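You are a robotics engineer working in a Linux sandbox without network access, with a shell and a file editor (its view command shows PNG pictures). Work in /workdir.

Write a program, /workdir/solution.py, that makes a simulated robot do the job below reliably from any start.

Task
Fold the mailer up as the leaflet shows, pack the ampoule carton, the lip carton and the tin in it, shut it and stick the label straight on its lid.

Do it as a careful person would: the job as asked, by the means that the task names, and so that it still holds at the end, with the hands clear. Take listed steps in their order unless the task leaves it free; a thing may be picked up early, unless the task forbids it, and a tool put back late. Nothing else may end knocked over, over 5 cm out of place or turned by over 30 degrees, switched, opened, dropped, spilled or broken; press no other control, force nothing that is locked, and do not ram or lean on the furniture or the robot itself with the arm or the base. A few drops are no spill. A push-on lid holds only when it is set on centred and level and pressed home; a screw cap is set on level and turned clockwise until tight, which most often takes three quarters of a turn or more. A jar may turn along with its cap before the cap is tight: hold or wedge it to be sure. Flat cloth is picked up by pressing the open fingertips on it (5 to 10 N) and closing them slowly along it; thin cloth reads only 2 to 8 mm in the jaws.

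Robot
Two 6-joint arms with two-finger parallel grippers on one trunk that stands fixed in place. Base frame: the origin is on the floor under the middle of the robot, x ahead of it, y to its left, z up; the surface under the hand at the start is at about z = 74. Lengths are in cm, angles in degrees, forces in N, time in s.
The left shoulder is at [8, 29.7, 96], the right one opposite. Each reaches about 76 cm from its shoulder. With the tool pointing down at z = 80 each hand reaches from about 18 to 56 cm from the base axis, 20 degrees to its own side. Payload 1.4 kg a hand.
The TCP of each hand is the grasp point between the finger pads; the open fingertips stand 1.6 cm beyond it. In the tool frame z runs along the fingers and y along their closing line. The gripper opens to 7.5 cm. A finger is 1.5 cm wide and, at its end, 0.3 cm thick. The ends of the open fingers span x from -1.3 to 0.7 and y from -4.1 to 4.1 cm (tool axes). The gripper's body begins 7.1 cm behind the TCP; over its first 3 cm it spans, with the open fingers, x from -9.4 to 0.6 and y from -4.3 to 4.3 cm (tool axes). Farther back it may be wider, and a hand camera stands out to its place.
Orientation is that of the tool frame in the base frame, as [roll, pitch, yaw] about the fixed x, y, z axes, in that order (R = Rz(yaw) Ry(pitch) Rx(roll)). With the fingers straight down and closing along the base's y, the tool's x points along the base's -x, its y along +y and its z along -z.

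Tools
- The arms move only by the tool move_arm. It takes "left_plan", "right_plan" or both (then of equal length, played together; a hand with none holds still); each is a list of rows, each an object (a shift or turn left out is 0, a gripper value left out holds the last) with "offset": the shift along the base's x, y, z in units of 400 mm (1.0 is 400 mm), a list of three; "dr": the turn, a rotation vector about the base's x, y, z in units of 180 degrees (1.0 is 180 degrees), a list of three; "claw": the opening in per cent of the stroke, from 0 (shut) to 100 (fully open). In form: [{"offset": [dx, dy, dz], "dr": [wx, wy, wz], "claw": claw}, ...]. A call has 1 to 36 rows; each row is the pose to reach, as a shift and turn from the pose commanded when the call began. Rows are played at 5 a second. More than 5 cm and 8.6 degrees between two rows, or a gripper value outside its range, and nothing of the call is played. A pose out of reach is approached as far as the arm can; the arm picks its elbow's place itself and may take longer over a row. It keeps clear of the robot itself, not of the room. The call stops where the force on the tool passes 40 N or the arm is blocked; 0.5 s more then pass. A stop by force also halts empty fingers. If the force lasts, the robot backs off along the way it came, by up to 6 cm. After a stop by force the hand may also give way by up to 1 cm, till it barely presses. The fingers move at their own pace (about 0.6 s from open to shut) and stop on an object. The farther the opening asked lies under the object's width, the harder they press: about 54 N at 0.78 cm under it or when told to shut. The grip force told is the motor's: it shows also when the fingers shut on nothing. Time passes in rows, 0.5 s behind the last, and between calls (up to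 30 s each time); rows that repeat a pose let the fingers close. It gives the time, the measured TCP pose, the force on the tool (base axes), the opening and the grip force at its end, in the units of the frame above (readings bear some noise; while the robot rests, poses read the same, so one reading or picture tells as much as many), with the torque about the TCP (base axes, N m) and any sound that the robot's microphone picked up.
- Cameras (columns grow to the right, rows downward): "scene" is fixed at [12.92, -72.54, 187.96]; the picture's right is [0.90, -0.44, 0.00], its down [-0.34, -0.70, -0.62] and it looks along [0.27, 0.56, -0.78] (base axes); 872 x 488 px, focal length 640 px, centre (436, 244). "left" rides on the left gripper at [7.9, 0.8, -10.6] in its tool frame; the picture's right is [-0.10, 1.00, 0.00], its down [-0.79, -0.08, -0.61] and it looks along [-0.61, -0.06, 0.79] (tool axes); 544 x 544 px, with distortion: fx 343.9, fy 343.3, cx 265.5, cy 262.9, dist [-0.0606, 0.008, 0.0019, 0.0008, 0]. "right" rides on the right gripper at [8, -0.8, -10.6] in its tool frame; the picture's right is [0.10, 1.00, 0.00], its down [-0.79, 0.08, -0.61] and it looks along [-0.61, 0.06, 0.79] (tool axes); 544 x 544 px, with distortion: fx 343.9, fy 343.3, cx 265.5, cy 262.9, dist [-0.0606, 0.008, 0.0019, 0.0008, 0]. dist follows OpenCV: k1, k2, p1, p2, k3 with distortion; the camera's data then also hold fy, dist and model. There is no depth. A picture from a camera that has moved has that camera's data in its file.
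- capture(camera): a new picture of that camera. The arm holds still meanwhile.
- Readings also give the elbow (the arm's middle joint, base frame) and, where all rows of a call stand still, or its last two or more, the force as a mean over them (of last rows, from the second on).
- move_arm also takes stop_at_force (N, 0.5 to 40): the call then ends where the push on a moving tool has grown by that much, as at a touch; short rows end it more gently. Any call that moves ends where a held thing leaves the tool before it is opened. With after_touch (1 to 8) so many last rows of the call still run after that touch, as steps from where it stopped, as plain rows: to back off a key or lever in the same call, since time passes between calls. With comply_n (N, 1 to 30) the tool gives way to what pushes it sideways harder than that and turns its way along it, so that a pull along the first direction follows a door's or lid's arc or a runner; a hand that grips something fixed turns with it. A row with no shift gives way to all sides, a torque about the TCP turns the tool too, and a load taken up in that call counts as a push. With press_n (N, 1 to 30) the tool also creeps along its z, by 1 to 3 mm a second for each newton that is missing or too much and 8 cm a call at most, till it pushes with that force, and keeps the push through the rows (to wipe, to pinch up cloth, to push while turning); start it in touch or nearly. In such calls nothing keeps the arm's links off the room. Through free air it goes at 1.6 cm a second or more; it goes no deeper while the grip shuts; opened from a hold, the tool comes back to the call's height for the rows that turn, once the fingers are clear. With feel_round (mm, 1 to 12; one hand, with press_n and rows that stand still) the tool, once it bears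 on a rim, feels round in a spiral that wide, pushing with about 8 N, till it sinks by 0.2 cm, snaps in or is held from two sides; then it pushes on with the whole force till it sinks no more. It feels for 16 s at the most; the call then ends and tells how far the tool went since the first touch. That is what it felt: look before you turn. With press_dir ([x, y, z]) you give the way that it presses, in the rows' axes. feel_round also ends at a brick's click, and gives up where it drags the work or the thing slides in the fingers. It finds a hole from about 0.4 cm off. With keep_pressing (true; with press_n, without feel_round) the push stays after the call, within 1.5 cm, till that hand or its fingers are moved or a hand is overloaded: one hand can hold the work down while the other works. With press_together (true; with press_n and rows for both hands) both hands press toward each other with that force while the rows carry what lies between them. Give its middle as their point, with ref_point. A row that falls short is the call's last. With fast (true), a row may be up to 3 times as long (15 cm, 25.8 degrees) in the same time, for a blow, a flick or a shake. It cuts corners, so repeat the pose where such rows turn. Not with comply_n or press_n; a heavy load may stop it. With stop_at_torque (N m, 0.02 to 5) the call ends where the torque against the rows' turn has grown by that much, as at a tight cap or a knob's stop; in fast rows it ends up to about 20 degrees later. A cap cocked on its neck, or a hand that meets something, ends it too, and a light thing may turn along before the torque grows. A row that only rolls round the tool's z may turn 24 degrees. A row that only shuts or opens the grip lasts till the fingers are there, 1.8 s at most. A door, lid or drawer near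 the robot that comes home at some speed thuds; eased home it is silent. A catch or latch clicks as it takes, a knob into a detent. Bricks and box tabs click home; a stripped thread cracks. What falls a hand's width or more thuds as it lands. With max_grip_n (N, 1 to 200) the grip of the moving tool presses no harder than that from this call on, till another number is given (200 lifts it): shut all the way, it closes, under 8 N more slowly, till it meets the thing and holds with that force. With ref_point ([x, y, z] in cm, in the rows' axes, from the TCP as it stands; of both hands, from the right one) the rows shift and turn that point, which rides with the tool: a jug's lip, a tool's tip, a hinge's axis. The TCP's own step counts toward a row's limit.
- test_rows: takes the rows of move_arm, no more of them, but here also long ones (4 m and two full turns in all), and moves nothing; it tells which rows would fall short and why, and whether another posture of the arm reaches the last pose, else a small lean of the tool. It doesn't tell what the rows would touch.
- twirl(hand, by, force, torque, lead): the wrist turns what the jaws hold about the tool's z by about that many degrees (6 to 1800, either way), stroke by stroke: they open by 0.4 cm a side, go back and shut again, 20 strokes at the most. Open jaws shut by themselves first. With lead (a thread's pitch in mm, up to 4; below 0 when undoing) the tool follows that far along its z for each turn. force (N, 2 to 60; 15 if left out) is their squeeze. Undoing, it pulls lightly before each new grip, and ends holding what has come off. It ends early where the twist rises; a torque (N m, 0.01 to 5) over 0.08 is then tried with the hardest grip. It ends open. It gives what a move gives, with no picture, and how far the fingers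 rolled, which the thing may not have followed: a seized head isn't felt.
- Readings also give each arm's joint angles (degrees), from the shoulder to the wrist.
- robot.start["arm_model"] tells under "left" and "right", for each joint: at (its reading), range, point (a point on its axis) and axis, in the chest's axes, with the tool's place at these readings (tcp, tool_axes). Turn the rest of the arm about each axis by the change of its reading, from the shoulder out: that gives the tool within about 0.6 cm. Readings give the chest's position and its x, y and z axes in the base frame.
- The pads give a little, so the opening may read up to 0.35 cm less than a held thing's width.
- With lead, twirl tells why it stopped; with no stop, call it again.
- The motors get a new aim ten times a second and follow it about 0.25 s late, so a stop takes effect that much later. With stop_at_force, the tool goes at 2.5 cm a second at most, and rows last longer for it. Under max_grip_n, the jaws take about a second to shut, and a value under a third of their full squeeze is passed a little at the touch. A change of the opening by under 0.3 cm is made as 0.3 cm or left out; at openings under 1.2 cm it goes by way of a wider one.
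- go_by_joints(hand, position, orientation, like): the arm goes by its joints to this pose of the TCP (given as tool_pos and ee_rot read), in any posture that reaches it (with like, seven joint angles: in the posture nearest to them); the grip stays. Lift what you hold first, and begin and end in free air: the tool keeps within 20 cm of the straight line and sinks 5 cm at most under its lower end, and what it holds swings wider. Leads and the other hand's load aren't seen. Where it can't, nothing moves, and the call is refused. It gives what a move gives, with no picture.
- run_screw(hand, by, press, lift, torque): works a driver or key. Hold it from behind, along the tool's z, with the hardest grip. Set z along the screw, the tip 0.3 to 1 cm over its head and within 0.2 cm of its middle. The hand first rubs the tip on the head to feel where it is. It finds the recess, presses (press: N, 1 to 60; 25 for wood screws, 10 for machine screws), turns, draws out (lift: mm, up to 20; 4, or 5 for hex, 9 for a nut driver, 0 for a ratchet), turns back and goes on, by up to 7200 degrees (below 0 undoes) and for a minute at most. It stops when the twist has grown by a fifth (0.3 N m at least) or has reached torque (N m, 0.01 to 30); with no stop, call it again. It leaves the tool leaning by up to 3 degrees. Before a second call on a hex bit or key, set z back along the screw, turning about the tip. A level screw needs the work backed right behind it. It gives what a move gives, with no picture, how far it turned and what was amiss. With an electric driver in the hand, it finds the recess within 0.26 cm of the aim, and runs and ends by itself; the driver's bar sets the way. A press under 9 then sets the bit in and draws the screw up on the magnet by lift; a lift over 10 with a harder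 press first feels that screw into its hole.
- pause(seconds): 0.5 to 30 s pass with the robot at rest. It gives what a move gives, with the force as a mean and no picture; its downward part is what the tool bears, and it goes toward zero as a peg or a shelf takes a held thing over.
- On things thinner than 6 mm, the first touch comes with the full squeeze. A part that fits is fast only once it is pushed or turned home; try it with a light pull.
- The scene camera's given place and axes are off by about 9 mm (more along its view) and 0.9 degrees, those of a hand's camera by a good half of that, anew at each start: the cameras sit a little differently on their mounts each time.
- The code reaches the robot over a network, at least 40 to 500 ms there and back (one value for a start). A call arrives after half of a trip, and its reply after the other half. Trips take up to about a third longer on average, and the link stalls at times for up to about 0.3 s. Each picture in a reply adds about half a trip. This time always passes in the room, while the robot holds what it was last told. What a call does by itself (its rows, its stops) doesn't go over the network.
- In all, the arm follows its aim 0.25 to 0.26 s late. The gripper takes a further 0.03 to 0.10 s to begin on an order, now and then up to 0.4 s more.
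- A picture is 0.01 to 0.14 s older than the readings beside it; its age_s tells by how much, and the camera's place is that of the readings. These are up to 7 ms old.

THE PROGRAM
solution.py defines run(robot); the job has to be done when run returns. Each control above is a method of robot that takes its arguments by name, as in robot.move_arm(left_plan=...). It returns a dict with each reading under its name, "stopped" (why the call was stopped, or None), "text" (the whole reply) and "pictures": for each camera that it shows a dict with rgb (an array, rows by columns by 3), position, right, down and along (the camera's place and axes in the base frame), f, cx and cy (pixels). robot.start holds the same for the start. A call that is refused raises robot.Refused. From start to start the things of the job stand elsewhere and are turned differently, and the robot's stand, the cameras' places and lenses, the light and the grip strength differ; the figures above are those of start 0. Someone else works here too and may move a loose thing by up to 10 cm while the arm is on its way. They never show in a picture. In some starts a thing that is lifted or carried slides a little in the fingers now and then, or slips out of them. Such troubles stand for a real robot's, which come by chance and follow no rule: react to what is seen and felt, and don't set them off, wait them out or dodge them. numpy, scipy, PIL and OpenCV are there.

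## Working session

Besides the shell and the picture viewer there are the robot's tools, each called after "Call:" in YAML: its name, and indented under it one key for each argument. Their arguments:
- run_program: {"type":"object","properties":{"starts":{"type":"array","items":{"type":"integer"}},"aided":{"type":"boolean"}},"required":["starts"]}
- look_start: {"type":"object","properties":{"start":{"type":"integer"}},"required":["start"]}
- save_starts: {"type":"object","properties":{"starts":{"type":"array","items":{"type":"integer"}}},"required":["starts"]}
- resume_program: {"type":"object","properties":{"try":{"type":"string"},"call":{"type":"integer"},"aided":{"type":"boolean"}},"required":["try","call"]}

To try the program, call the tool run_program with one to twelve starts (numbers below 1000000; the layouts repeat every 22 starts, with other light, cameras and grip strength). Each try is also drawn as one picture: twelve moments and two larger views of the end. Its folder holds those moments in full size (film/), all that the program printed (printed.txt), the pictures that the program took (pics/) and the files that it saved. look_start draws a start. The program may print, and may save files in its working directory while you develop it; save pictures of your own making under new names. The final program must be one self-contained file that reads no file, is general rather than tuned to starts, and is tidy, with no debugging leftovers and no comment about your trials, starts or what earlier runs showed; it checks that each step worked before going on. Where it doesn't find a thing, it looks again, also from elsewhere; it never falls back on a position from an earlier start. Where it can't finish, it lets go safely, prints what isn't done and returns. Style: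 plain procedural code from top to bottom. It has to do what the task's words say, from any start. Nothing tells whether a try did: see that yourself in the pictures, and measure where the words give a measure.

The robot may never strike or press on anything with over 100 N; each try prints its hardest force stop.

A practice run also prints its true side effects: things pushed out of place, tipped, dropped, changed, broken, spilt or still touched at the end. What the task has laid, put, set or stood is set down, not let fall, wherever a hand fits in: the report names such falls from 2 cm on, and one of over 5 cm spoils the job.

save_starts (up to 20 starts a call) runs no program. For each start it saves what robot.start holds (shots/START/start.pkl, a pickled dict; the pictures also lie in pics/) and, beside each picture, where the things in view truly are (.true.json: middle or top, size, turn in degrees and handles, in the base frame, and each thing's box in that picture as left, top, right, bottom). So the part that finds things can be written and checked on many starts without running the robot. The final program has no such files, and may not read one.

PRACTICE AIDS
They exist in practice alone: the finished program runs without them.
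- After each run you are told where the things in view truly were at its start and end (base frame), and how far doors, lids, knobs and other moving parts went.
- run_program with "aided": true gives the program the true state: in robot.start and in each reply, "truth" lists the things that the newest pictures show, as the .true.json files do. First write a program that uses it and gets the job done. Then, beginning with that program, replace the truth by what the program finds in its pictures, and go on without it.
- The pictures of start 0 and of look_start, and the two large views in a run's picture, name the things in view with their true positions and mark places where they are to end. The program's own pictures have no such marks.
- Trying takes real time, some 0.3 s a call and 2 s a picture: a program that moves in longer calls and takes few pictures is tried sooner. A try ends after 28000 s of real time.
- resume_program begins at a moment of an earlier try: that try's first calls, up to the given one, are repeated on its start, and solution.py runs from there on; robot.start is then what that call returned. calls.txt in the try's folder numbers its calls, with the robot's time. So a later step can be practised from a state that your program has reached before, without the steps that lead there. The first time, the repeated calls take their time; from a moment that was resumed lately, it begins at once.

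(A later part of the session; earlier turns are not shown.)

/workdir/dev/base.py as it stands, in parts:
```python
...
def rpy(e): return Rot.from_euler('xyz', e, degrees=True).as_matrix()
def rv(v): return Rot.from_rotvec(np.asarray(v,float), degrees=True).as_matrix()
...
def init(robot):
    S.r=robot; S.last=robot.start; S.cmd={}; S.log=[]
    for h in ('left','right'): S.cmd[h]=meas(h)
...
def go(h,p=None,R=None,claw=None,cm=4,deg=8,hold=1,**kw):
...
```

Call:
run_program:
  starts: [1]
  aided: true

```text
start 1: the program ran to its end; ended at 8 s after 10 calls; force stops 0; side effects: none; picture: runs/003_start1/film.png
truly, at the start (base frame, cm): mailer middle [40.7, -3.7, 74.1], turned -99.0 degrees; ampoule carton middle [54.5, 28.5, 75.2], turned -88.0 degrees; mailer inside top [41.1, -3.8, 74.3], turned -99.0 degrees; lip carton middle [36.5, 28.5, 75.2], turned -88.0 degrees; tin middle [43.8, 28.5, 75.2], turned -90.0 degrees; label middle [47.0, -42.6, 81.5], turned -90.0 degrees; label feeder middle [51.3, -42.6, 77.7], turned -90.0 degrees; mailer right inner wall middle [37.5, -24.7, 74.1], turned to 0.0 degrees (shut 90.0, open 0.0); mailer right wall top middle [38.1, -21.0, 74.1], turned to 0.0 degrees (shut 90.0, open 0.0); goods tray middle [47.0, 28.5, 74.6], turned -90.0 degrees; mailer right outer wall middle [38.7, -17.3, 74.1], turned to -0.0 degrees (shut 90.0, open 0.0); mailer right front ear middle [30.0, -14.8, 74.1], turned to -0.0 degrees (shut 90.0, open 0.0); mailer right back ear middle [47.6, -17.4, 74.1], turned to 0.0 degrees (shut 90.0, open 0.0); mailer left inner wall middle [43.9, 17.2, 74.1], turned to 0.0 degrees (shut 90.0, open 0.0); mailer left front ear middle [33.8, 10.0, 74.1], turned to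 -0.0 degrees (shut 90.0, open 0.0); mailer left wall top middle [43.4, 13.6, 74.1], turned to 0.0 degrees (shut 90.0, open 0.0)
truly, at the end (base frame, cm): mailer middle [40.7, -3.7, 74.1], turned -99.0 degrees; ampoule carton middle [54.5, 28.5, 75.2], turned -88.0 degrees; mailer inside top [41.1, -3.8, 74.3], turned -99.0 degrees; tin middle [43.8, 28.5, 75.2], turned -90.0 degrees; label middle [47.0, -42.6, 81.5], turned -90.0 degrees; mailer right inner wall middle [37.5, -24.7, 74.1], turned to 0.0 degrees (shut 90.0, open 0.0); mailer left outer wall middle [42.8, 9.9, 74.1], turned to -0.0 degrees (shut 90.0, open 0.0); mailer right wall top middle [38.1, -21.0, 74.1], turned to 0.0 degrees (shut 90.0, open 0.0); mailer left back ear middle [51.4, 7.3, 74.1], turned to 0.0 degrees (shut 90.0, open 0.0); mailer left wall top middle [43.4, 13.6, 74.1], turned to 0.0 degrees (shut 90.0, open 0.0); mailer right outer wall middle [38.7, -17.3, 74.1], turned to -0.0 degrees (shut 90.0, open 0.0); mailer left inner wall middle [43.9, 17.2, 74.1], turned to 0.0 degrees (shut 90.0, open 0.0); mailer left front ear middle [33.8, 10.0, 74.1], turned to -0.0 degrees (shut 90.0, open 0.0); mailer back wall middle [49.7, -5.1, 74.1], turned to -0.0 degrees (shut 90.0, open 0.0); mailer right front ear middle [30.0, -14.8, 74.1], turned to -0.0 degrees (shut 90.0, open 0.0); label feeder middle [51.3, -42.6, 77.7], turned -90.0 degrees
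truly, parts that move: mailer right inner wall turns from 90 (shut) to 0 (open) degrees: 0 at the start, 0 to 0 on the way, 0 at the end; mailer right wall top turns from 90 (shut) to 0 (open) degrees: 0 at the start, 0 to 0 on the way, 0 at the end; mailer right outer wall turns from 90 (shut) to 0 (open) degrees: -0 at the start, -0 to -0 on the way, -0 at the end; mailer right front ear turns from 90 (shut) to 0 (open) degrees: -0 at the start, -0 to -0 on the way, -0 at the end; mailer right back ear turns from 90 (shut) to 0 (open) degrees: 0 at the start, 0 to 0 on the way, 0 at the end; mailer left inner wall turns from 90 (shut) to 0 (open) degrees: 0 at the start, 0 to 0 on the way, 0 at the end; mailer left front ear turns from 90 (shut) to 0 (open) degrees: -0 at the start, -0 to -0 on the way, -0 at the end; mailer left wall top turns from 90 (shut) to 0 (open) degrees: 0 at the start, 0 to 0 on the way, 0 at the end
, 'centre': [37.5, -24.7, 74.1], 'handles': [[37.1, -27.2, 74.1]], 'moves': 'turns', 'axis': [-0.99, 0.15, 0.0], 'pivot': [38.0, -21.3, 74.1], 'now': 0.0, 'shut_open': [90.0, 0.0]}, {'name': 'mailer right wall top', 'centre': [38.1, -21.0, 74.1], 'moves': 'turns', 'axis': [-0.99, 0.15, 0.0], 'pivot': [38.1, -20.7, 74.1], 'now': 0.0, 'shut_open': [90.0, 0.0]}, {'name': 'mailer right outer wall', 'centre': [38.7, -17.3, 74.1], 'moves': 'turns', 'axis': [-0.99, 0.15, 0.0], 'pivot': [39.2, -13.9, 74.1], 'now': -0.0, 'shut_open': [90.0, 0.0]}, {'name': 'mailer right front ear', 'centre': [30.0, -14.8, 74.1], 'handles': [[30.1, -16.7, 74.1]], 'moves': 'turns', 'axis': [-0.99, 0.15, 0.0], 'pivot': [30.2, -12.2, 74.1], 'now': -0.0, 'shut_open': [90.0, 0.0]}, {'name': 'label feeder', 'centre': [51.3, -42.6, 77.7], 'size': [12.0, 11.8, 7.5], 'yaw': -90.0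, 'tilt': 0, 'foot_top_z': [74.0, 81.5]}, {'name': 'mailer right back ear', 'centre': [47.6, -17.4, 74.1], 'handles': [[47.0, -19.3, 74.1]], 'moves': 'turns', 'axis': [-0.99, 0.15, 0.0], 'pivot': [48.2, -15.0, 74.1], 'now': 0.0, 'shut_open': [90.0, 0.0]}, {'name': 'mailer right lid wing', 'centre': [56.7, -18.0, 74.1], 'handles': [[57.4, -20.7, 74.1]], 'moves': 'turns', 'axis': [-0.99, 0.15, 0.0], 'pivot': [56.9, -15.5, 74.1], 'now': 0.0, 'shut_open': [90.0, 0.0]}, {'name': 'goods tray', 'centre': [47.0, 28.5, 74.6], 'size': [13.0, 30.0, 1.3], 'yaw': -90.0, 'tilt': 0, 'foot_top_z': [74.0, 75.3]}, {'name': 'mailer front wall', 'centre': [31.8, -2.4, 74.1], 'moves': 'turns', 'axis': [0.15, 0.99, 0.0], 'pivot': [35.1, -2.9, 74.1], 'now': 0.0, 'shut_open': [90.0, 0.0]}, {'name': 'mailer back wall', 'centre': [49.7, -5.1, 74.1], 'moves': 'turns', 'axis': [-0.15, -0.99, 0.0], 'pivot': [46.3, -4.6, 74.1], 'now': -0.0, 'shut_open': [90.0, 0.0]}]
taken
dict_keys(['stopped', 'text', 'taken', 'truth', 'pictures'])
left t 4.8 cmd [ 35.  10. 103.] err [-0.21  0.21 -0.12] [-0.09  0.1  -0.24] F [-2.6, 3.3, -2.6] gap 7.5 q [37.4, 6.7, 0.0, 86.7, 66.3, 104.6, 34.5] []
left t 6.5 cmd [ 55.   5. 100.] err [-9.15  2.02  1.42] [-0.17 -7.5   0.25] F [-8.6, 4.0, -5.2] gap 7.5 q [30.4, 45.1, 0.0, 32.6, 87.1, 98.7, 29.5] []
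left t 7.5 cmd [ 38.   0. 103.] err [ 7.66  7.02 -1.58] [ -0.01 -52.     0.2 ] F [-1.9, 1.7, -1.7] gap 7.5 q [30.5, 45.1, 0.0, 32.5, 87.6, 98.5, 29.5] []
left hand would fall short: row 1 (row 1: joint 4 at its end (1 is at the shoulder); short by 39.7 cm and 0.0 degrees; no clear posture reaches the last pose from here)
```

```bash
cd /workdir; ls -R runs/003_start1 | head -50; cut -c1-400 runs/003_start1/printed.txt | head -50; cat runs/003_start1/calls.txt | cut -c1-300
```

```text
runs/003_start1:
calls.txt
film
film.png
pics
printed.txt
solution.py

runs/003_start1/film:
00_0s.png
01_0s.png
02_6s.png
03_6s.png
04_6s.png
05_6s.png
06_8s.png
07_8s.png
08_8s.png
09_8s.png
10_8s.png
11_8s.png

runs/003_start1/pics:
000_left.json
000_left.png
000_right.json
000_right.png
000_scene.json
000_scene.png
002_right.json
002_right.png
004_left.json
004_left.png
007_left.json
007_left.png
009_left.json
009_left.png
010_scene.json
010_scene.png
['Refused', 'start']
right t 1.6 cmd [ 35. -30. 100.] err [-0.25  0.11 -0.09] [ 0.5 -0.5  0.3] F [-4.7, -0.8, -1.7] gap 7.5 q [0.3, 12.9, 0.0, 85.7, 81.0, 90.3, 0.3] []
time_s: 1.6
left_tool_pos: [24.49, 48.4, 95.56]
left_ee_rot: [179.7, -0.5, -179.9]
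left_ft_force: [0.2, 0.3, -0.5]
left_moment: [0.0, 0.0, -0.03]
left_finger_gap: 7.5
left_grasp_force: 0.0
left_joint angles: [-38.4, 5.1, 0.0, 104.8, 70.2, 90.6, -38.4]
left_elbow: [9.41, 32.72, 122.29]
right_tool_pos: [34.75, -29.89, 99.91]
right_ee_rot: [-179.7, 0.3, -180.0]
right_ft_force: [-4.7, -0.8, -1.7]
right_moment: [0.05, -0.06, 0.05]
right_finger_gap: 7.5
right_grasp_force: 0.1
right_joint angles: [0.3, 12.9, 0.0, 85.7, 81.0, 90.3, 0.3]
right_elbow: [13.9, -29.9, 121.71]
right joints allow a turn about the tool's z of: [120.0, -120.0]
chest position: [0.0, -0.01, 96.01]
chest axes: [[1.0, 0.0, 0.0], [0.0, 1.0, 0.0], [0.0, 0.0, 1.0]]
dict_keys(['stopped', 'text', 'time_s', 'left_tool_pos', 'left_ee_rot', 'left_ft_force', 'left_moment', 'left_finger_gap', 'left_grasp_force', 'left_joint angles', 'left_elbow', 'right_tool_pos', 'right_ee_rot', 'right_ft_force', 'right_moment', 'right_finger_gap', 'right_grasp_force', 'right_joint angles', 'right_elbow', "right joints allow a turn about the tool's z of", 'chest position', 'chest 
[{'name': 'mailer', 'centre': [40.7, -3.7, 74.1], 'size': [20.6, 11.3, 0.3], 'yaw': -99.0, 'tilt': 0, 'foot_top_z': [74.0, 74.3]}, {'name': 'ampoule carton', 'centre': [54.5, 28.5, 75.2], 'size': [5.2, 11.5, 1.6], 'yaw': -88.0, 'tilt': 0, 'foot_top_z': [74.4, 76.0]}, {'name': 'mailer inside', 'top': [41.1, -3.8, 74.3], 'size': [16.2, 8.6], 'yaw': -99.0}, {'name': 'lip carton', 'centre': [36.5, 28.
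taken
dict_keys(['stopped', 'text', 'taken', 'truth', 'pictures'])
left t 4.8 cmd [ 35.  10. 103.] err [-0.21  0.21 -0.12] [-0.09  0.1  -0.24] F [-2.6, 3.3, -2.6] gap 7.5 q [37.4, 6.7, 0.0, 86.7, 66.3, 104.6, 34.5] []
left t 6.5 cmd [ 55.   5. 100.] err [-9.15  2.02  1.42] [-0.17 -7.5   0.25] F [-8.6, 4.0, -5.2] gap 7.5 q [30.4, 45.1, 0.0, 32.6, 87.1, 98.7, 29.5] []
left t 7.5 cmd [ 38.   0. 103.] err [ 7.66  7.02 -1.58] [ -0.01 -52.     0.2 ] F [-1.9, 1.7, -1.7] gap 7.5 q [30.5, 45.1, 0.0, 32.5, 87.6, 98.5, 29.5] []
left hand would fall short: row 1 (row 1: joint 4 at its end (1 is at the shoulder); short by 39.7 cm and 0.0 degrees; no clear posture reaches the last pose from here)
1 1.6 s move_arm
2 1.8 s capture
3 4.8 s move_arm
4 5.0 s capture
5 6.5 s move_arm
6 6.6 s capture
7 7.5 s move_arm
8 7.6 s capture
9 7.8 s capture
10 8.0 s test_rows
```

View /workdir/runs/003_start1/film.png

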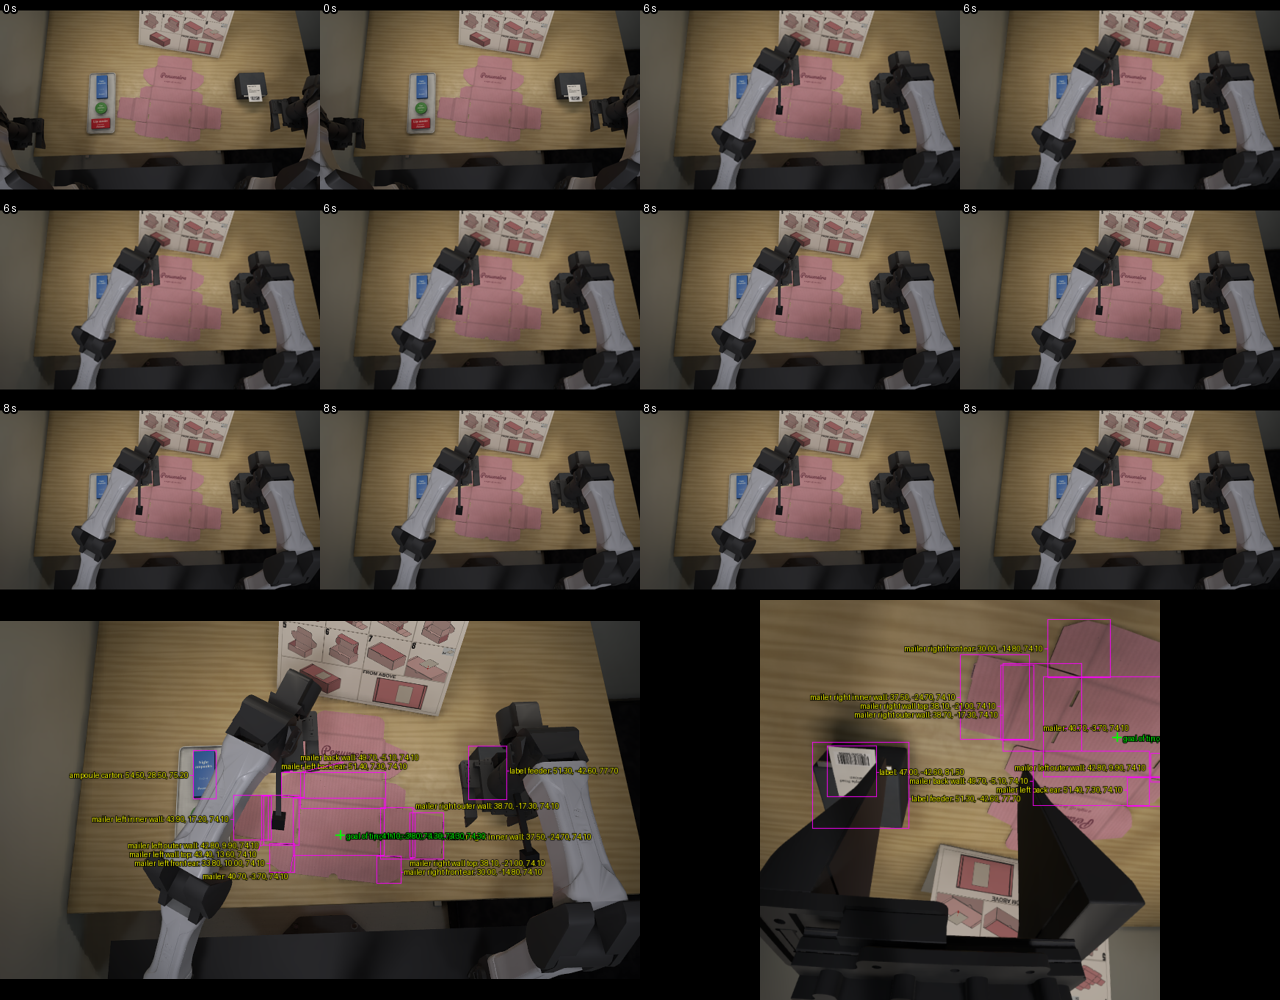

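```bash
cd /workdir; python3 - <<'E'
import pickle, numpy as np
from scipy.spatial.transform import Rotation as Rot
np.set_printoptions(precision=3,suppress=True,linewidth=150)
for h in ('left','right'):
    A=[]
    for i in range(22):
        s=pickle.load(open(f'shots/{i}/start.pkl','rb')); m=s['arm_model'][h]
        idx=[0,1,3,4,5,6]
        P=np.array(m['point'])[idx]; X=np.array(m['axis'])[idx]; q=np.array(m['at'])[idx]
        t=np.array(m['tcp']); T=np.array(m['tool_axes'])
        q0=np.array([0,0,90,90,90,0])
        pts=np.vstack([P,t]); vec=np.vstack([X,T])
        for j in range(6):
            R=Rot.from_rotvec(vec[j]/np.linalg.norm(vec[j])*(q0[j]-q[j]),degrees=True).as_matrix()
            pts[j+1:]=(pts[j+1:]-pts[j])@R.T+pts[j]; vec[j+1:]=vec[j+1:]@R.T
        A.append(np.vstack([pts,vec]))
        if i<3: print(t+[0,0,96]-np.array(s[h+'_tool_pos']))
    print(h); print(np.hstack([np.mean(A,0),np.std(A,0)]))
E
```

```text
[-0.01  0.03  0.01]
[0.   0.   0.01]
[0.   0.02 0.  ]
left
[[ 6.    30.    -4.09   0.     0.     0.   ]
 [ 7.999 29.997 -0.     0.002  0.003  0.   ]
 [ 8.001 29.997 26.399  0.003  0.002  0.003]
 [32.5   29.997 32.399  0.002  0.003  0.004]
 [36.451 29.999 25.     0.004  0.003  0.004]
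 [32.5   30.001 21.47   0.002  0.003  0.004]
 [28.1   30.     8.371  0.004  0.004  0.003]
 [ 0.     0.    -1.     0.     0.     0.   ]
 [ 0.     1.     0.     0.     0.     0.   ]
 [ 0.     1.    -0.     0.     0.     0.   ]
 [ 0.     1.    -0.     0.     0.     0.   ]
 [ 1.    -0.     0.     0.     0.     0.   ]
 [-0.     0.     1.     0.     0.     0.   ]
 [-1.     0.    -0.     0.     0.     0.   ]
 [ 0.     1.    -0.     0.     0.     0.   ]
 [ 0.    -0.    -1.     0.     0.     0.   ]]
[ 0.03  0.02 -0.01]
[0.03 0.02 0.01]
[-0.01  0.01 -0.02]
right
[[  6.    -30.     -4.09    0.      0.      0.   ]
 [  8.    -29.997   0.      0.003   0.003   0.   ]
 [  8.    -29.998  26.4     0.004   0.003   0.003]
 [ 32.5   -29.997  32.399   0.003   0.003   0.004]
 [ 36.45  -30.     24.999   0.003   0.003   0.003]
 [ 32.5   -30.     21.47    0.003   0.003   0.004]
 [ 28.099 -29.999   8.369   0.003   0.004   0.002]
 [  0.      0.      1.      0.      0.      0.   ]
 [ -0.      1.      0.      0.      0.      0.   ]
 [ -0.      1.     -0.      0.      0.      0.   ]
 [ -0.      1.      0.      0.      0.      0.   ]
 [ -1.     -0.      0.      0.      0.      0.   ]
 [  0.     -0.     -1.      0.      0.      0.   ]
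 [ -1.      0.     -0.      0.      0.      0.   ]
 [  0.      1.     -0.      0.      0.      0.   ]
 [  0.     -0.     -1.      0.      0.      0.   ]]
```

```bash
cd /workdir; cat > dev/kin.py <<'E'
LIMITS = np.array([[-148, 173], [-88, 118], [2, 175], [-88, 88], [2, 178], [-118, 118]], float)
SIDE = {'left': 1, 'right': -1}
DOWN = np.diag([-1.0, 1.0, -1.0])
def ik(h, p, R):
    s = SIDE[h]
    w = np.asarray(p, float) - 16.63 * R[:, 2] - 4.4 * R[:, 0] - [6, 30 * s, 96]
    a = np.degrees(np.arctan2(w[1], w[0]))
    M = rv([0, 0, -a]) @ R @ DOWN
    pitch, roll, spin = Rot.from_matrix(M).as_euler('YXZ', degrees=True)
    x = np.hypot(w[0], w[1]) - 2 + 7.4 * np.sin(np.radians(pitch))
    z = w[2] + 7.4 * np.cos(np.radians(pitch))
    fore = np.hypot(24.5, 6)
    c = (x * x + z * z - 26.4 ** 2 - fore ** 2) / (2 * 26.4 * fore)
    if abs(c) > 1:
        return None
    bend = np.arccos(c)
    q2 = np.degrees(np.arctan2(x, z) - np.arctan2(fore * np.sin(bend), 26.4 + fore * c))
    q3 = np.degrees(bend + np.arctan2(6, 24.5))
    return np.array([-s * a, q2, q3, pitch - q2 - q3 + 180, 90 + s * roll, s * spin])
def margin(h, p, R):
    q = ik(h, p, R)
    if q is None: return -99.0
    return float(min(np.min(q - LIMITS[:, 0]), np.min(LIMITS[:, 1] - q), q[2] - 20))
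def fk(h, q):
    s = SIDE[h]
    R = rv([0, 0, -s * q[0]]); p = np.array([6, 30 * s, 96.0]) + R @ [2, 0, 0]; J = [p]
    R = R @ rv([0, q[1], 0]); p = p + R @ [0, 0, 26.4]; J.append(p)
    R = R @ rv([0, q[2] - 90, 0]); p = p + R @ [24.5, 0, 6]; J.append(p)
    R = R @ rv([0, q[3] - 90, 0]); p = p + R @ [0, 0, -7.4]; J.append(p)
    R = R @ rv([s * (q[4] - 90), 0, 0]) @ rv([0, 0, s * q[5]]) @ DOWN
    return p + R @ [4.4, 0, 16.63], R, J
E
cat dev/base.py dev/kin.py > /tmp/t.py; cat >> /tmp/t.py <<'E'
for i in range(3):
    s=pickle.load(open(f'shots/{i}/start.pkl','rb'))
    for h in SIDE:
        q=ik(h,s[h+'_tool_pos'],rpy(s[h+'_ee_rot'])); print(q,s[h+'_joint angles'],fk(h,q)[0],s[h+'_tool_pos'])
for z,tilt in ((76,0),(84,0),(92,0),(100,0)):
  print('z',z)
  for x in range(65,19,-5):
    print(x,' '.join('%4d'%margin('left',[x,y,z],DOWN) for y in range(50,-31,-5)))
E
python3 /tmp/t.py
```

```text
[  7.76   2.14 103.05  75.95  89.45   7.46] [7.7, 2.1, 0.0, 103.0, 76.0, 89.5, 7.5] [29.05 26.12 97.82] [29.05, 26.12, 97.82]
[-20.81   6.5  103.55  70.23  90.11 -20.61] [-20.7, 6.5, 0.0, 103.5, 70.2, 90.1, -20.6] [ 29.58 -40.65  95.46] [29.58, -40.65, 95.46]
[-38.5    5.18 104.82  70.21  90.55 -38.4 ] [-38.5, 5.1, 0.0, 104.8, 70.2, 90.5, -38.4] [24.49 48.4  95.56] [24.49, 48.4, 95.56]
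[-27.93   5.18  99.19  75.43  90.8  -27.64] [-27.9, 5.2, 0.0, 99.1, 75.5, 90.8, -27.6] [ 27.72 -44.09  98.01] [27.72, -44.09, 98.01]
[23.31  2.96 93.49 83.54 89.46 23.11] [23.2, 2.9, 0.0, 93.5, 83.5, 89.4, 23.1] [ 27.61  18.64 101.56] [27.61, 18.64, 101.56]
[41.94 12.64 86.2  80.83 89.49 41.84] [42.0, 12.6, 0.0, 86.3, 80.8, 89.5, 41.9] [26.08 -7.81 99.9 ] [26.08, -7.81, 99.9]
z 76
65  -99  -99  -99  -99  -99  -99  -99  -99  -99  -99  -99  -99  -99  -99  -99  -99  -99
60  -99  -99  -99  -99  -99  -99  -99  -99  -99  -99  -99  -99  -99  -99  -99  -99  -99
55  -99  -99  -99  -99    0  -99  -99  -99  -99  -99  -99  -99  -99  -99  -99  -99  -99
50   17   26   30   32   32   32   30   26   17  -99  -99  -99  -99  -99  -99  -99  -99
45   34   38   41   42   43   42   41   38   34   28   12  -99  -99  -99  -99  -99  -99
40   43   47   49   51   51   51   49   47   43   38   32   21  -99  -99  -99  -99  -99
35   50   54   56   57   56   57   56   54   50   46   40   33   20  -99  -99  -99  -99
30   56   53   47   44   43   44   47   53   56   52   47   40   31    5  -99  -99  -99
25   49   41   36   32   31   32   36   41   49   57   52   45   37   26  -99  -99  -99
20   40   31   25   20   19   20   25   31   40   50   56   49   42   32    3  -99  -99
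z 84
65  -99  -99  -99  -99  -99  -99  -99  -99  -99  -99  -99  -99  -99  -99  -99  -99  -99
60  -99  -99  -99  -99  -99  -99  -99  -99  -99  -99  -99  -99  -99  -99  -99  -99  -99
55  -99  -99  -99  -99  -99  -99  -99  -99  -99  -99  -99  -99  -99  -99  -99  -99  -99
50  -99   11   16   18   19   18   16   11  -99  -99  -99  -99  -99  -99  -99  -99  -99
45   21   25   27   29   29   29   27   25   21   14  -99  -99  -99  -99  -99  -99  -99
40   29   33   35   36   36   36   35   33   29   25   18    3  -99  -99  -99  -99  -99
35   36   38   40   41   41   41   40   38   36   32   27   19    0  -99  -99  -99  -99
30   40   42   44   44   45   44   44   42   40   37   32   26   17  -99  -99  -99  -99
25   43   45   42   39   37   39   42   45   43   40   37   31   24   11  -99  -99  -99
20   45   38   32   28   27   28   32   38   45   43   40   35   28   18  -99  -99  -99
z 92
65  -99  -99  -99  -99  -99  -99  -99  -99  -99  -99  -99  -99  -99  -99  -99  -99  -99
60  -99  -99  -99  -99  -99  -99  -99  -99  -99  -99  -99  -99  -99  -99  -99  -99  -99
55  -99  -99  -99  -99  -99  -99  -99  -99  -99  -99  -99  -99  -99  -99  -99  -99  -99
50  -99  -99   -6    0    0    0   -6  -99  -99  -99  -99  -99  -99  -99  -99  -99  -99
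45    2    8   11   13   13   13   11    8    2  -99  -99  -99  -99  -99  -99  -99  -99
40   13   16   18   19   20   19   18   16   13    8   -1  -99  -99  -99  -99  -99  -99
35   19   22   23   24   24   24   23   22   19   16   10    0  -99  -99  -99  -99  -99
30   23   25   25   26   26   26   25   25   23   20   16   10   -3  -99  -99  -99  -99
25   25   26   26   26   25   26   26   26   25   23   20   15    7  -99  -99  -99  -99
20   26   26   24   23   23   23   24   26   26   25   23   19   12    0  -99  -99  -99
z 100
65  -99  -99  -99  -99  -99  -99  -99  -99  -99  -99  -99  -99  -99  -99  -99  -99  -99
60  -99  -99  -99  -99  -99  -99  -99  -99  -99  -99  -99  -99  -99  -99  -99  -99  -99
55  -99  -99  -99  -99  -99  -99  -99  -99  -99  -99  -99  -99  -99  -99  -99  -99  -99
50  -99  -99  -99  -99  -99  -99  -99  -99  -99  -99  -99  -99  -99  -99  -99  -99  -99
45  -99  -99  -12   -8   -7   -8  -12  -99  -99  -99  -99  -99  -99  -99  -99  -99  -99
40   -7   -2    0    1    1    1    0   -2   -7  -99  -99  -99  -99  -99  -99  -99  -99
35    1    3    5    6    6    6    5    3    1   -3  -14  -99  -99  -99  -99  -99  -99
30    5    6    7    7    7    7    7    6    5    2   -2  -15  -99  -99  -99  -99  -99
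25    7    8    7    7    7    7    7    8    7    5    2   -4  -99  -99  -99  -99  -99
20    8    7    6    5    4    5    6    7    8    7    5    0   -9  -99  -99  -99  -99
```

```bash
cd /workdir; cat dev/base.py dev/kin.py > solution.py; cat >> solution.py <<'E'
def run(robot):
    init(robot)
    def look(h,p,R,claw=None):
        print('margin',margin(h,p,R))
        go(h,p,R,claw=claw); r=robot.capture(camera=h); return r
    # leaflet
    look('left',[45,10,100],rv([0,0,-25])@rv([0,-45,0])@DOWN)
    look('left',[62,0,93],rv([0,0,-15])@rv([0,-45,0])@DOWN)
    look('left',[35,10,100],DOWN)
    # blank from above
    look('left',[27,5,95],rv([0,0,-20])@rv([0,20,0])@DOWN)
    # gripper views
    go('left',[25,25,90],rv([0,0,-90])@rv([0,-25,0])@DOWN)
    go('right',[28,-12,86],DOWN)
    go('left',[28,8,84],rv([0,0,-90])@rv([0,-45,0])@DOWN)
    robot.capture(camera='left'); robot.capture(camera='scene')
    go('right',claw=0,hold=4)
    robot.capture(camera='left'); robot.capture(camera='right')
    go('right',[28,-12,86],rv([0,0,90])@DOWN)
    robot.capture(camera='left')
    go('right',claw=100,hold=4)
    robot.capture(camera='left'); robot.capture(camera='scene')
if __name__=='__main__':
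    pass
E
```

```text
(no output)
```

Call:
run_program:
  starts: [1]

```text
start 1: the program ran to its end; ended at 26 s after 21 calls; force stops 0; side effects: none; picture: runs/004_start1/film.png
truly, at the start (base frame, cm): mailer middle [40.7, -3.7, 74.1], turned -99.0 degrees; ampoule carton middle [54.5, 28.5, 75.2], turned -88.0 degrees; mailer inside top [41.1, -3.8, 74.3], turned -99.0 degrees; lip carton middle [36.5, 28.5, 75.2], turned -88.0 degrees; tin middle [43.8, 28.5, 75.2], turned -90.0 degrees; label middle [47.0, -42.6, 81.5], turned -90.0 degrees; label feeder middle [51.3, -42.6, 77.7], turned -90.0 degrees; mailer right inner wall middle [37.5, -24.7, 74.1], turned to 0.0 degrees (shut 90.0, open 0.0); mailer right wall top middle [38.1, -21.0, 74.1], turned to 0.0 degrees (shut 90.0, open 0.0); goods tray middle [47.0, 28.5, 74.6], turned -90.0 degrees; mailer right outer wall middle [38.7, -17.3, 74.1], turned to -0.0 degrees (shut 90.0, open 0.0); mailer right front ear middle [30.0, -14.8, 74.1], turned to -0.0 degrees (shut 90.0, open 0.0); mailer right back ear middle [47.6, -17.4, 74.1], turned to 0.0 degrees (shut 90.0, open 0.0); mailer left inner wall middle [43.9, 17.2, 74.1], turned to 0.0 degrees (shut 90.0, open 0.0); mailer left front ear middle [33.8, 10.0, 74.1], turned to -0.0 degrees (shut 90.0, open 0.0); mailer left wall top middle [43.4, 13.6, 74.1], turned to 0.0 degrees (shut 90.0, open 0.0)
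truly, at the end (base frame, cm): mailer middle [40.7, -3.7, 74.1], turned -99.0 degrees; ampoule carton middle [54.5, 28.5, 75.2], turned -88.0 degrees; mailer inside top [41.1, -3.8, 74.3], turned -99.0 degrees; lip carton middle [36.5, 28.5, 75.2], turned -88.0 degrees; tin middle [43.8, 28.5, 75.2], turned -90.0 degrees; label middle [47.0, -42.6, 81.5], turned -90.0 degrees; mailer right front ear middle [30.0, -14.8, 74.1], turned to -0.0 degrees (shut 90.0, open 0.0); mailer left front ear middle [33.8, 10.0, 74.1], turned to -0.0 degrees (shut 90.0, open 0.0); mailer front wall middle [31.8, -2.4, 74.1], turned to 0.0 degrees (shut 90.0, open 0.0); mailer right outer wall middle [38.7, -17.3, 74.1], turned to -0.0 degrees (shut 90.0, open 0.0); mailer left outer wall middle [42.8, 9.9, 74.1], turned to -0.0 degrees (shut 90.0, open 0.0); mailer left wall top middle [43.4, 13.6, 74.1], turned to 0.0 degrees (shut 90.0, open 0.0); mailer right wall top middle [38.1, -21.0, 74.1], turned to 0.0 degrees (shut 90.0, open 0.0); mailer left inner wall middle [43.9, 17.2, 74.1], turned to 0.0 degrees (shut 90.0, open 0.0); mailer right inner wall middle [37.5, -24.7, 74.1], turned to 0.0 degrees (shut 90.0, open 0.0); mailer left back ear middle [51.4, 7.3, 74.1], turned to 0.0 degrees (shut 90.0, open 0.0)
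truly, parts that move: mailer right inner wall turns from 90 (shut) to 0 (open) degrees: 0 at the start, 0 to 0 on the way, 0 at the end; mailer right wall top turns from 90 (shut) to 0 (open) degrees: 0 at the start, 0 to 0 on the way, 0 at the end; mailer right outer wall turns from 90 (shut) to 0 (open) degrees: -0 at the start, -0 to -0 on the way, -0 at the end; mailer right front ear turns from 90 (shut) to 0 (open) degrees: -0 at the start, -0 to -0 on the way, -0 at the end; mailer right back ear turns from 90 (shut) to 0 (open) degrees: 0 at the start, 0 to 0 on the way, 0 at the end; mailer left inner wall turns from 90 (shut) to 0 (open) degrees: 0 at the start, 0 to 0 on the way, 0 at the end; mailer left front ear turns from 90 (shut) to 0 (open) degrees: -0 at the start, -0 to -0 on the way, -0 at the end; mailer left wall top turns from 90 (shut) to 0 (open) degrees: 0 at the start, 0 to 0 on the way, 0 at the end
margin 61.60171080868753
left t 3.0 cmd [ 45.  10. 100.] err [-0.33  0.41 -0.36] [ 0.21  0.79 -0.14] F [-3.6, 2.4, -1.6] gap 7.5 q [27.2, 5.7, 0.0, 103.3, 26.8, 91.4, 1.6] []
margin 11.698323809032992
left t 5.2 cmd [62.  0. 93.] err [-0.09  0.21  0.93] [-0.39 -0.62 -0.41] F [-8.3, 5.4, -1.5] gap 7.5 q [30.0, 59.4, 0.0, 33.9, 41.9, 100.3, 10.5] []
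margin 1.3010215162456262
left t 7.9 cmd [ 35.  10. 100.] err [ 0.27 -0.17 -0.22] [ 0.3 -0.3 -0.1] F [9.3, -4.9, 3.0] gap 7.5 q [31.1, 28.0, 0.0, 65.4, 86.5, 90.4, 31.1] []
margin -5.816876239975642
left t 8.9 cmd [27.  5. 95.] err [6.84 4.04 4.57] [ -3.32 -17.86  16.9 ] F [3.2, -1.3, 3.5] gap 7.5 q [33.0, 28.2, 0.0, 66.1, 87.5, 89.3, 30.1] []
left t 12.2 cmd [25. 25. 90.] err [6.47 4.03 3.97] [-15.77   9.94  13.43] F [-3.3, -2.8, -1.5] gap 7.5 q [-14.1, 6.5, 0.0, 110.5, 76.2, 50.7, -92.5] []
right t 14.8 cmd [ 28. -12.  86.] err [-0.34  0.1   0.13] [0.2 0.4 0.3] F [-2.8, -2.8, -0.1] gap 7.5 q [34.6, 16.0, 0.0, 114.3, 49.9, 89.6, 34.3] []
left t 16.7 cmd [28.  8. 84.] err [6.98 4.19 4.05] [-16.32  13.     9.78] F [-0.8, 0.6, 1.6] gap 7.5 q [9.8, 13.3, 0.0, 126.7, 22.5, 30.1, -53.9] []
right t 19.3 cmd [ 28. -12.  86.] err [-0.18  0.18  0.06] [0.2 0.1 0.1] F [-2.7, -2.6, 0.5] gap 0.0 q [34.6, 16.2, 0.0, 114.1, 49.7, 89.8, 34.5] []
right t 23.0 cmd [ 28. -12.  86.] err [ 0.06 -0.1  -0.16] [-0.2  0.3 -0.5] F [4.2, 2.7, -0.6] gap 0.0 q [45.3, 15.7, 0.0, 115.3, 49.3, 90.0, -44.2] []
right t 25.4 cmd [ 28. -12.  86.] err [ 0.06 -0.06 -0.16] [-0.2  0.2 -0.5] F [2.8, 2.3, 0.5] gap 7.5 q [45.4, 15.7, 0.0, 115.4, 49.3, 90.0, -44.2] []
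```

```bash
cd /workdir; ls runs/004_start1/pics/*.png; cat > dev/sheet.py <<'E'
import sys, cv2, numpy as np, os
# usage: sheet.py out cols scale files...   (hand pictures are turned upright)
out,cols,sc=sys.argv[1],int(sys.argv[2]),float(sys.argv[3]); ims=[]
for f in sys.argv[4:]:
    im=cv2.imread(f)
    if im.shape[0]==im.shape[1] and '/pics/' in f: im=im[::-1,::-1].copy()
    im=cv2.resize(im,None,fx=sc,fy=sc,interpolation=cv2.INTER_AREA if sc<1 else cv2.INTER_CUBIC)
    cv2.putText(im,os.path.basename(f)[:-4],(4,14),0,0.5,(0,255,255),1); ims.append(im)
rows=[]
for k in range(0,len(ims),cols):
    g=ims[k:k+cols]; H=max(i.shape[0] for i in g)
    rows.append(np.hstack([np.pad(i,((0,H-i.shape[0]),(0,0),(0,0))) for i in g]))
W=max(r.shape[1] for r in rows)
cv2.imwrite(out,np.vstack([np.pad(r,((0,0),(0,W-r.shape[1]),(0,0))) for r in rows]))
E
python3 dev/sheet.py v/a.png 3 1 runs/004_start1/pics/0{02,04,06,12,15,16,18,20}_*.png
```

```text
runs/004_start1/pics/000_left.png
runs/004_start1/pics/000_right.png
runs/004_start1/pics/000_scene.png
runs/004_start1/pics/002_left.png
runs/004_start1/pics/005_left.png
runs/004_start1/pics/007_left.png
runs/004_start1/pics/009_left.png
runs/004_start1/pics/014_left.png
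runs/004_start1/pics/015_scene.png
runs/004_start1/pics/017_left.png
runs/004_start1/pics/018_right.png
runs/004_start1/pics/021_left.png
runs/004_start1/pics/023_left.png
runs/004_start1/pics/024_scene.png[ WARN:0@0.016] global loadsave.cpp:275 findDecoder imread_('runs/004_start1/pics/004_*.png'): can't open/read file: check file path/integrity
Traceback (most recent call last):
  File "/workdir/dev/sheet.py", line 6, in <module>
    if im.shape[0]==im.shape[1] and '/pics/' in f: im=im[::-1,::-1].copy()
       ^^^^^^^^
AttributeError: 'NoneType' object has no attribute 'shape'
```

View /workdir/v/a.png

```text
The path /workdir/v/a.png does not exist. Please provide a valid path.
```

```bash
cd /workdir; python3 dev/sheet.py v/a.png 3 1 runs/004_start1/pics/0{02,05,07,14,17,18,21,23}_*.png
```

```text
(no output)
```

View /workdir/v/a.png

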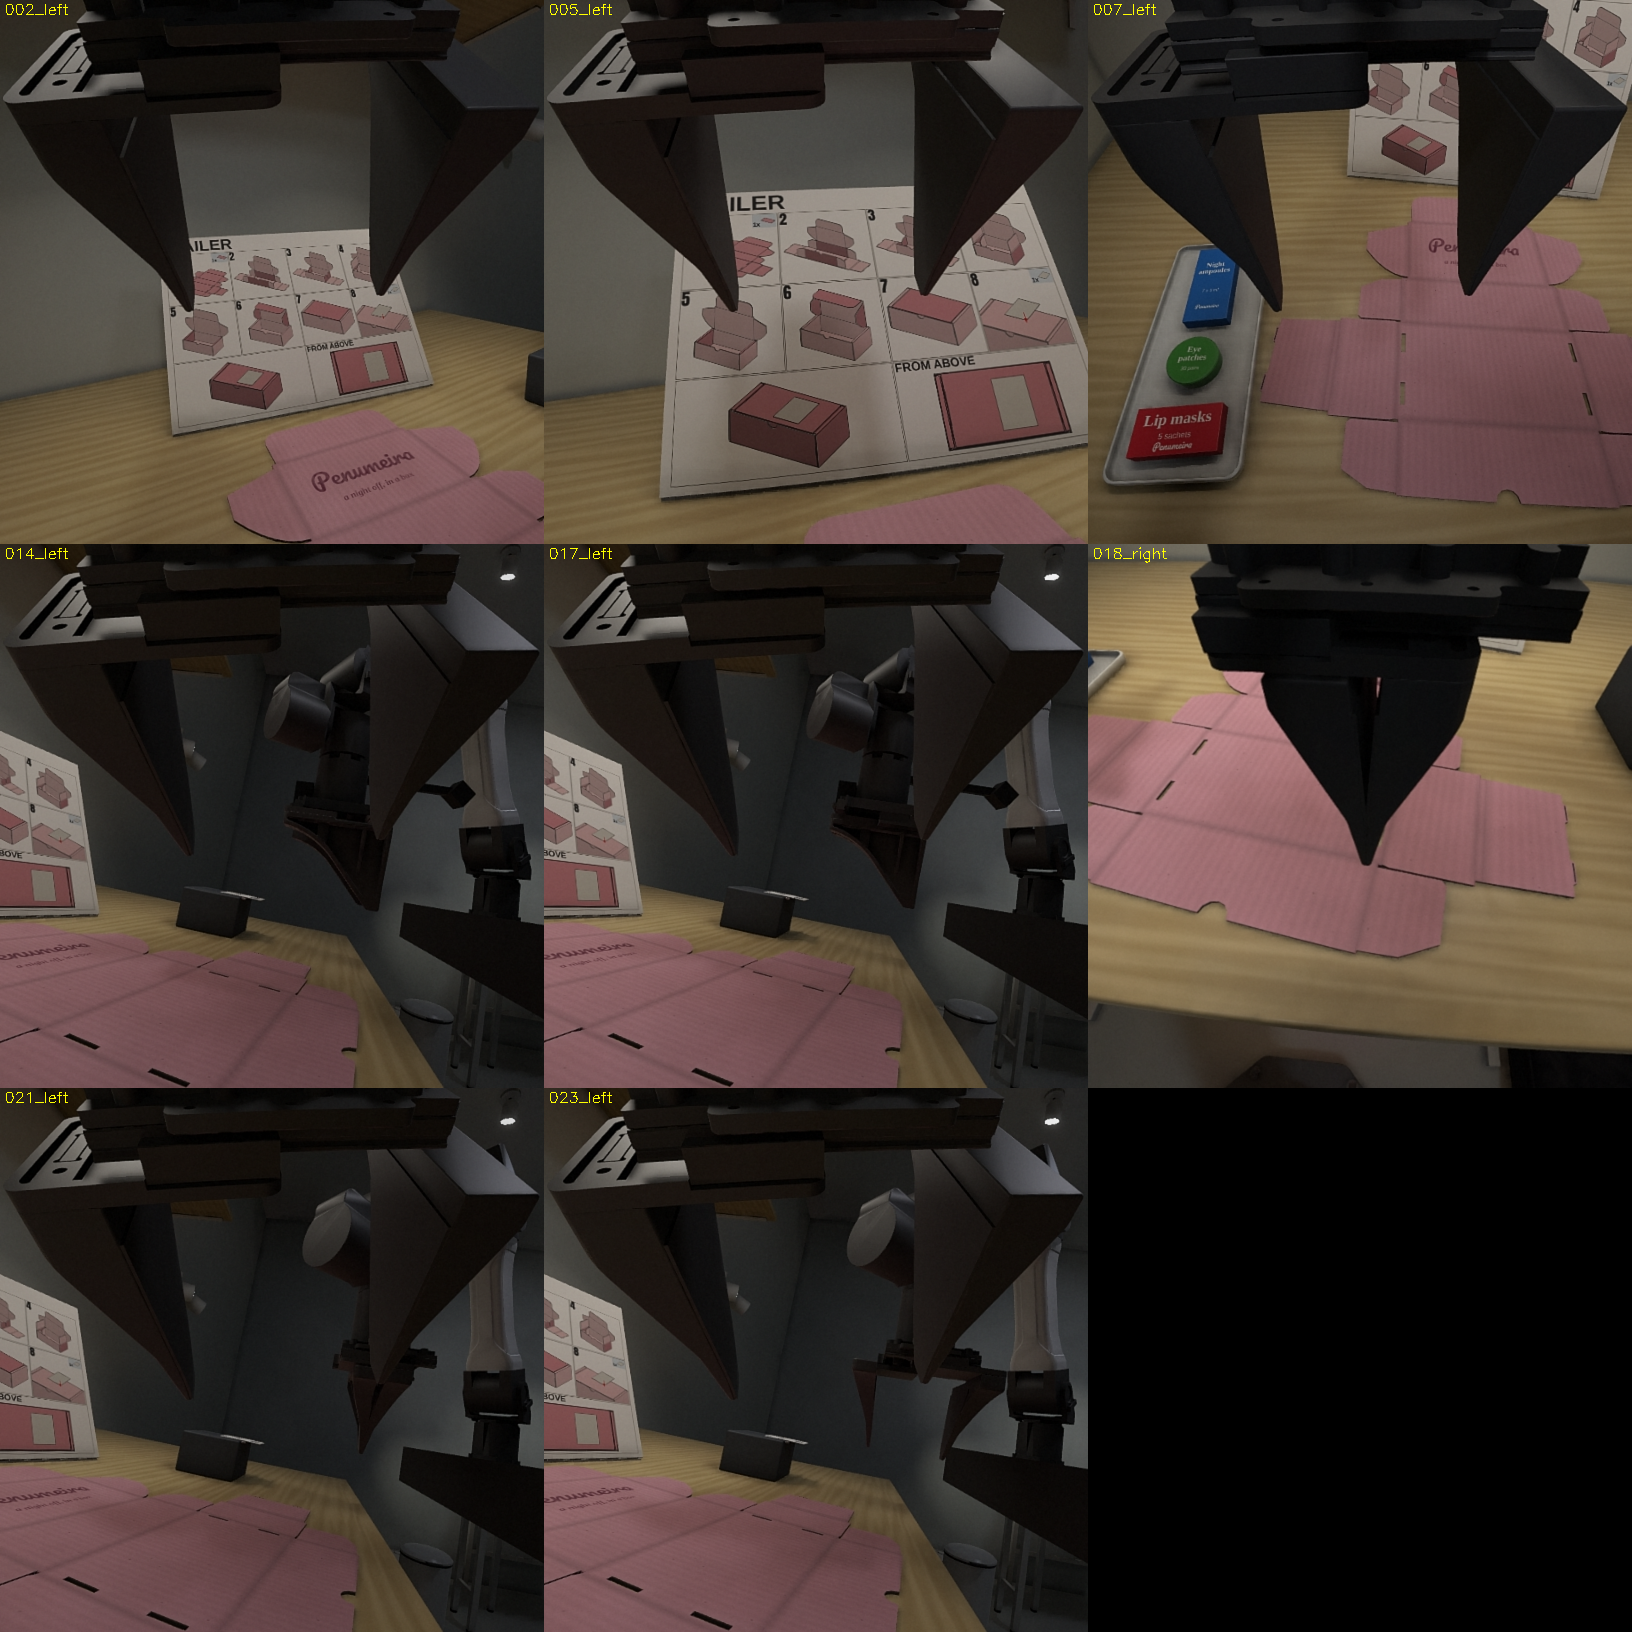

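```bash
cd /workdir; python3 - <<'E'
import cv2, numpy as np
def L(n): return cv2.imread(f'runs/004_start1/pics/{n}.png')[::-1,::-1].copy()
a=L('005_left')
src=np.float32([[145,195],[480,187],[600,441],[116,497]]); dst=np.float32([[0,0],[1200,0],[1200,850],[0,850]])
cv2.imwrite('v/a.png',cv2.warpPerspective(cv2.convertScaleAbs(a,alpha=1.5),cv2.getPerspectiveTransform(src,dst),(1200,850),flags=cv2.INTER_CUBIC))
g=lambda im:(255*(im/255.)**0.45).astype('uint8')
b=np.hstack([g(L('017_left')[110:390,240:490]),g(L('021_left')[90:370,240:490]),g(L('023_left')[90:370,240:490])])
cv2.imwrite('v/b.png',cv2.resize(b,None,fx=2.2,fy=2.2,interpolation=cv2.INTER_CUBIC))
E
```

```text
(no output)
```

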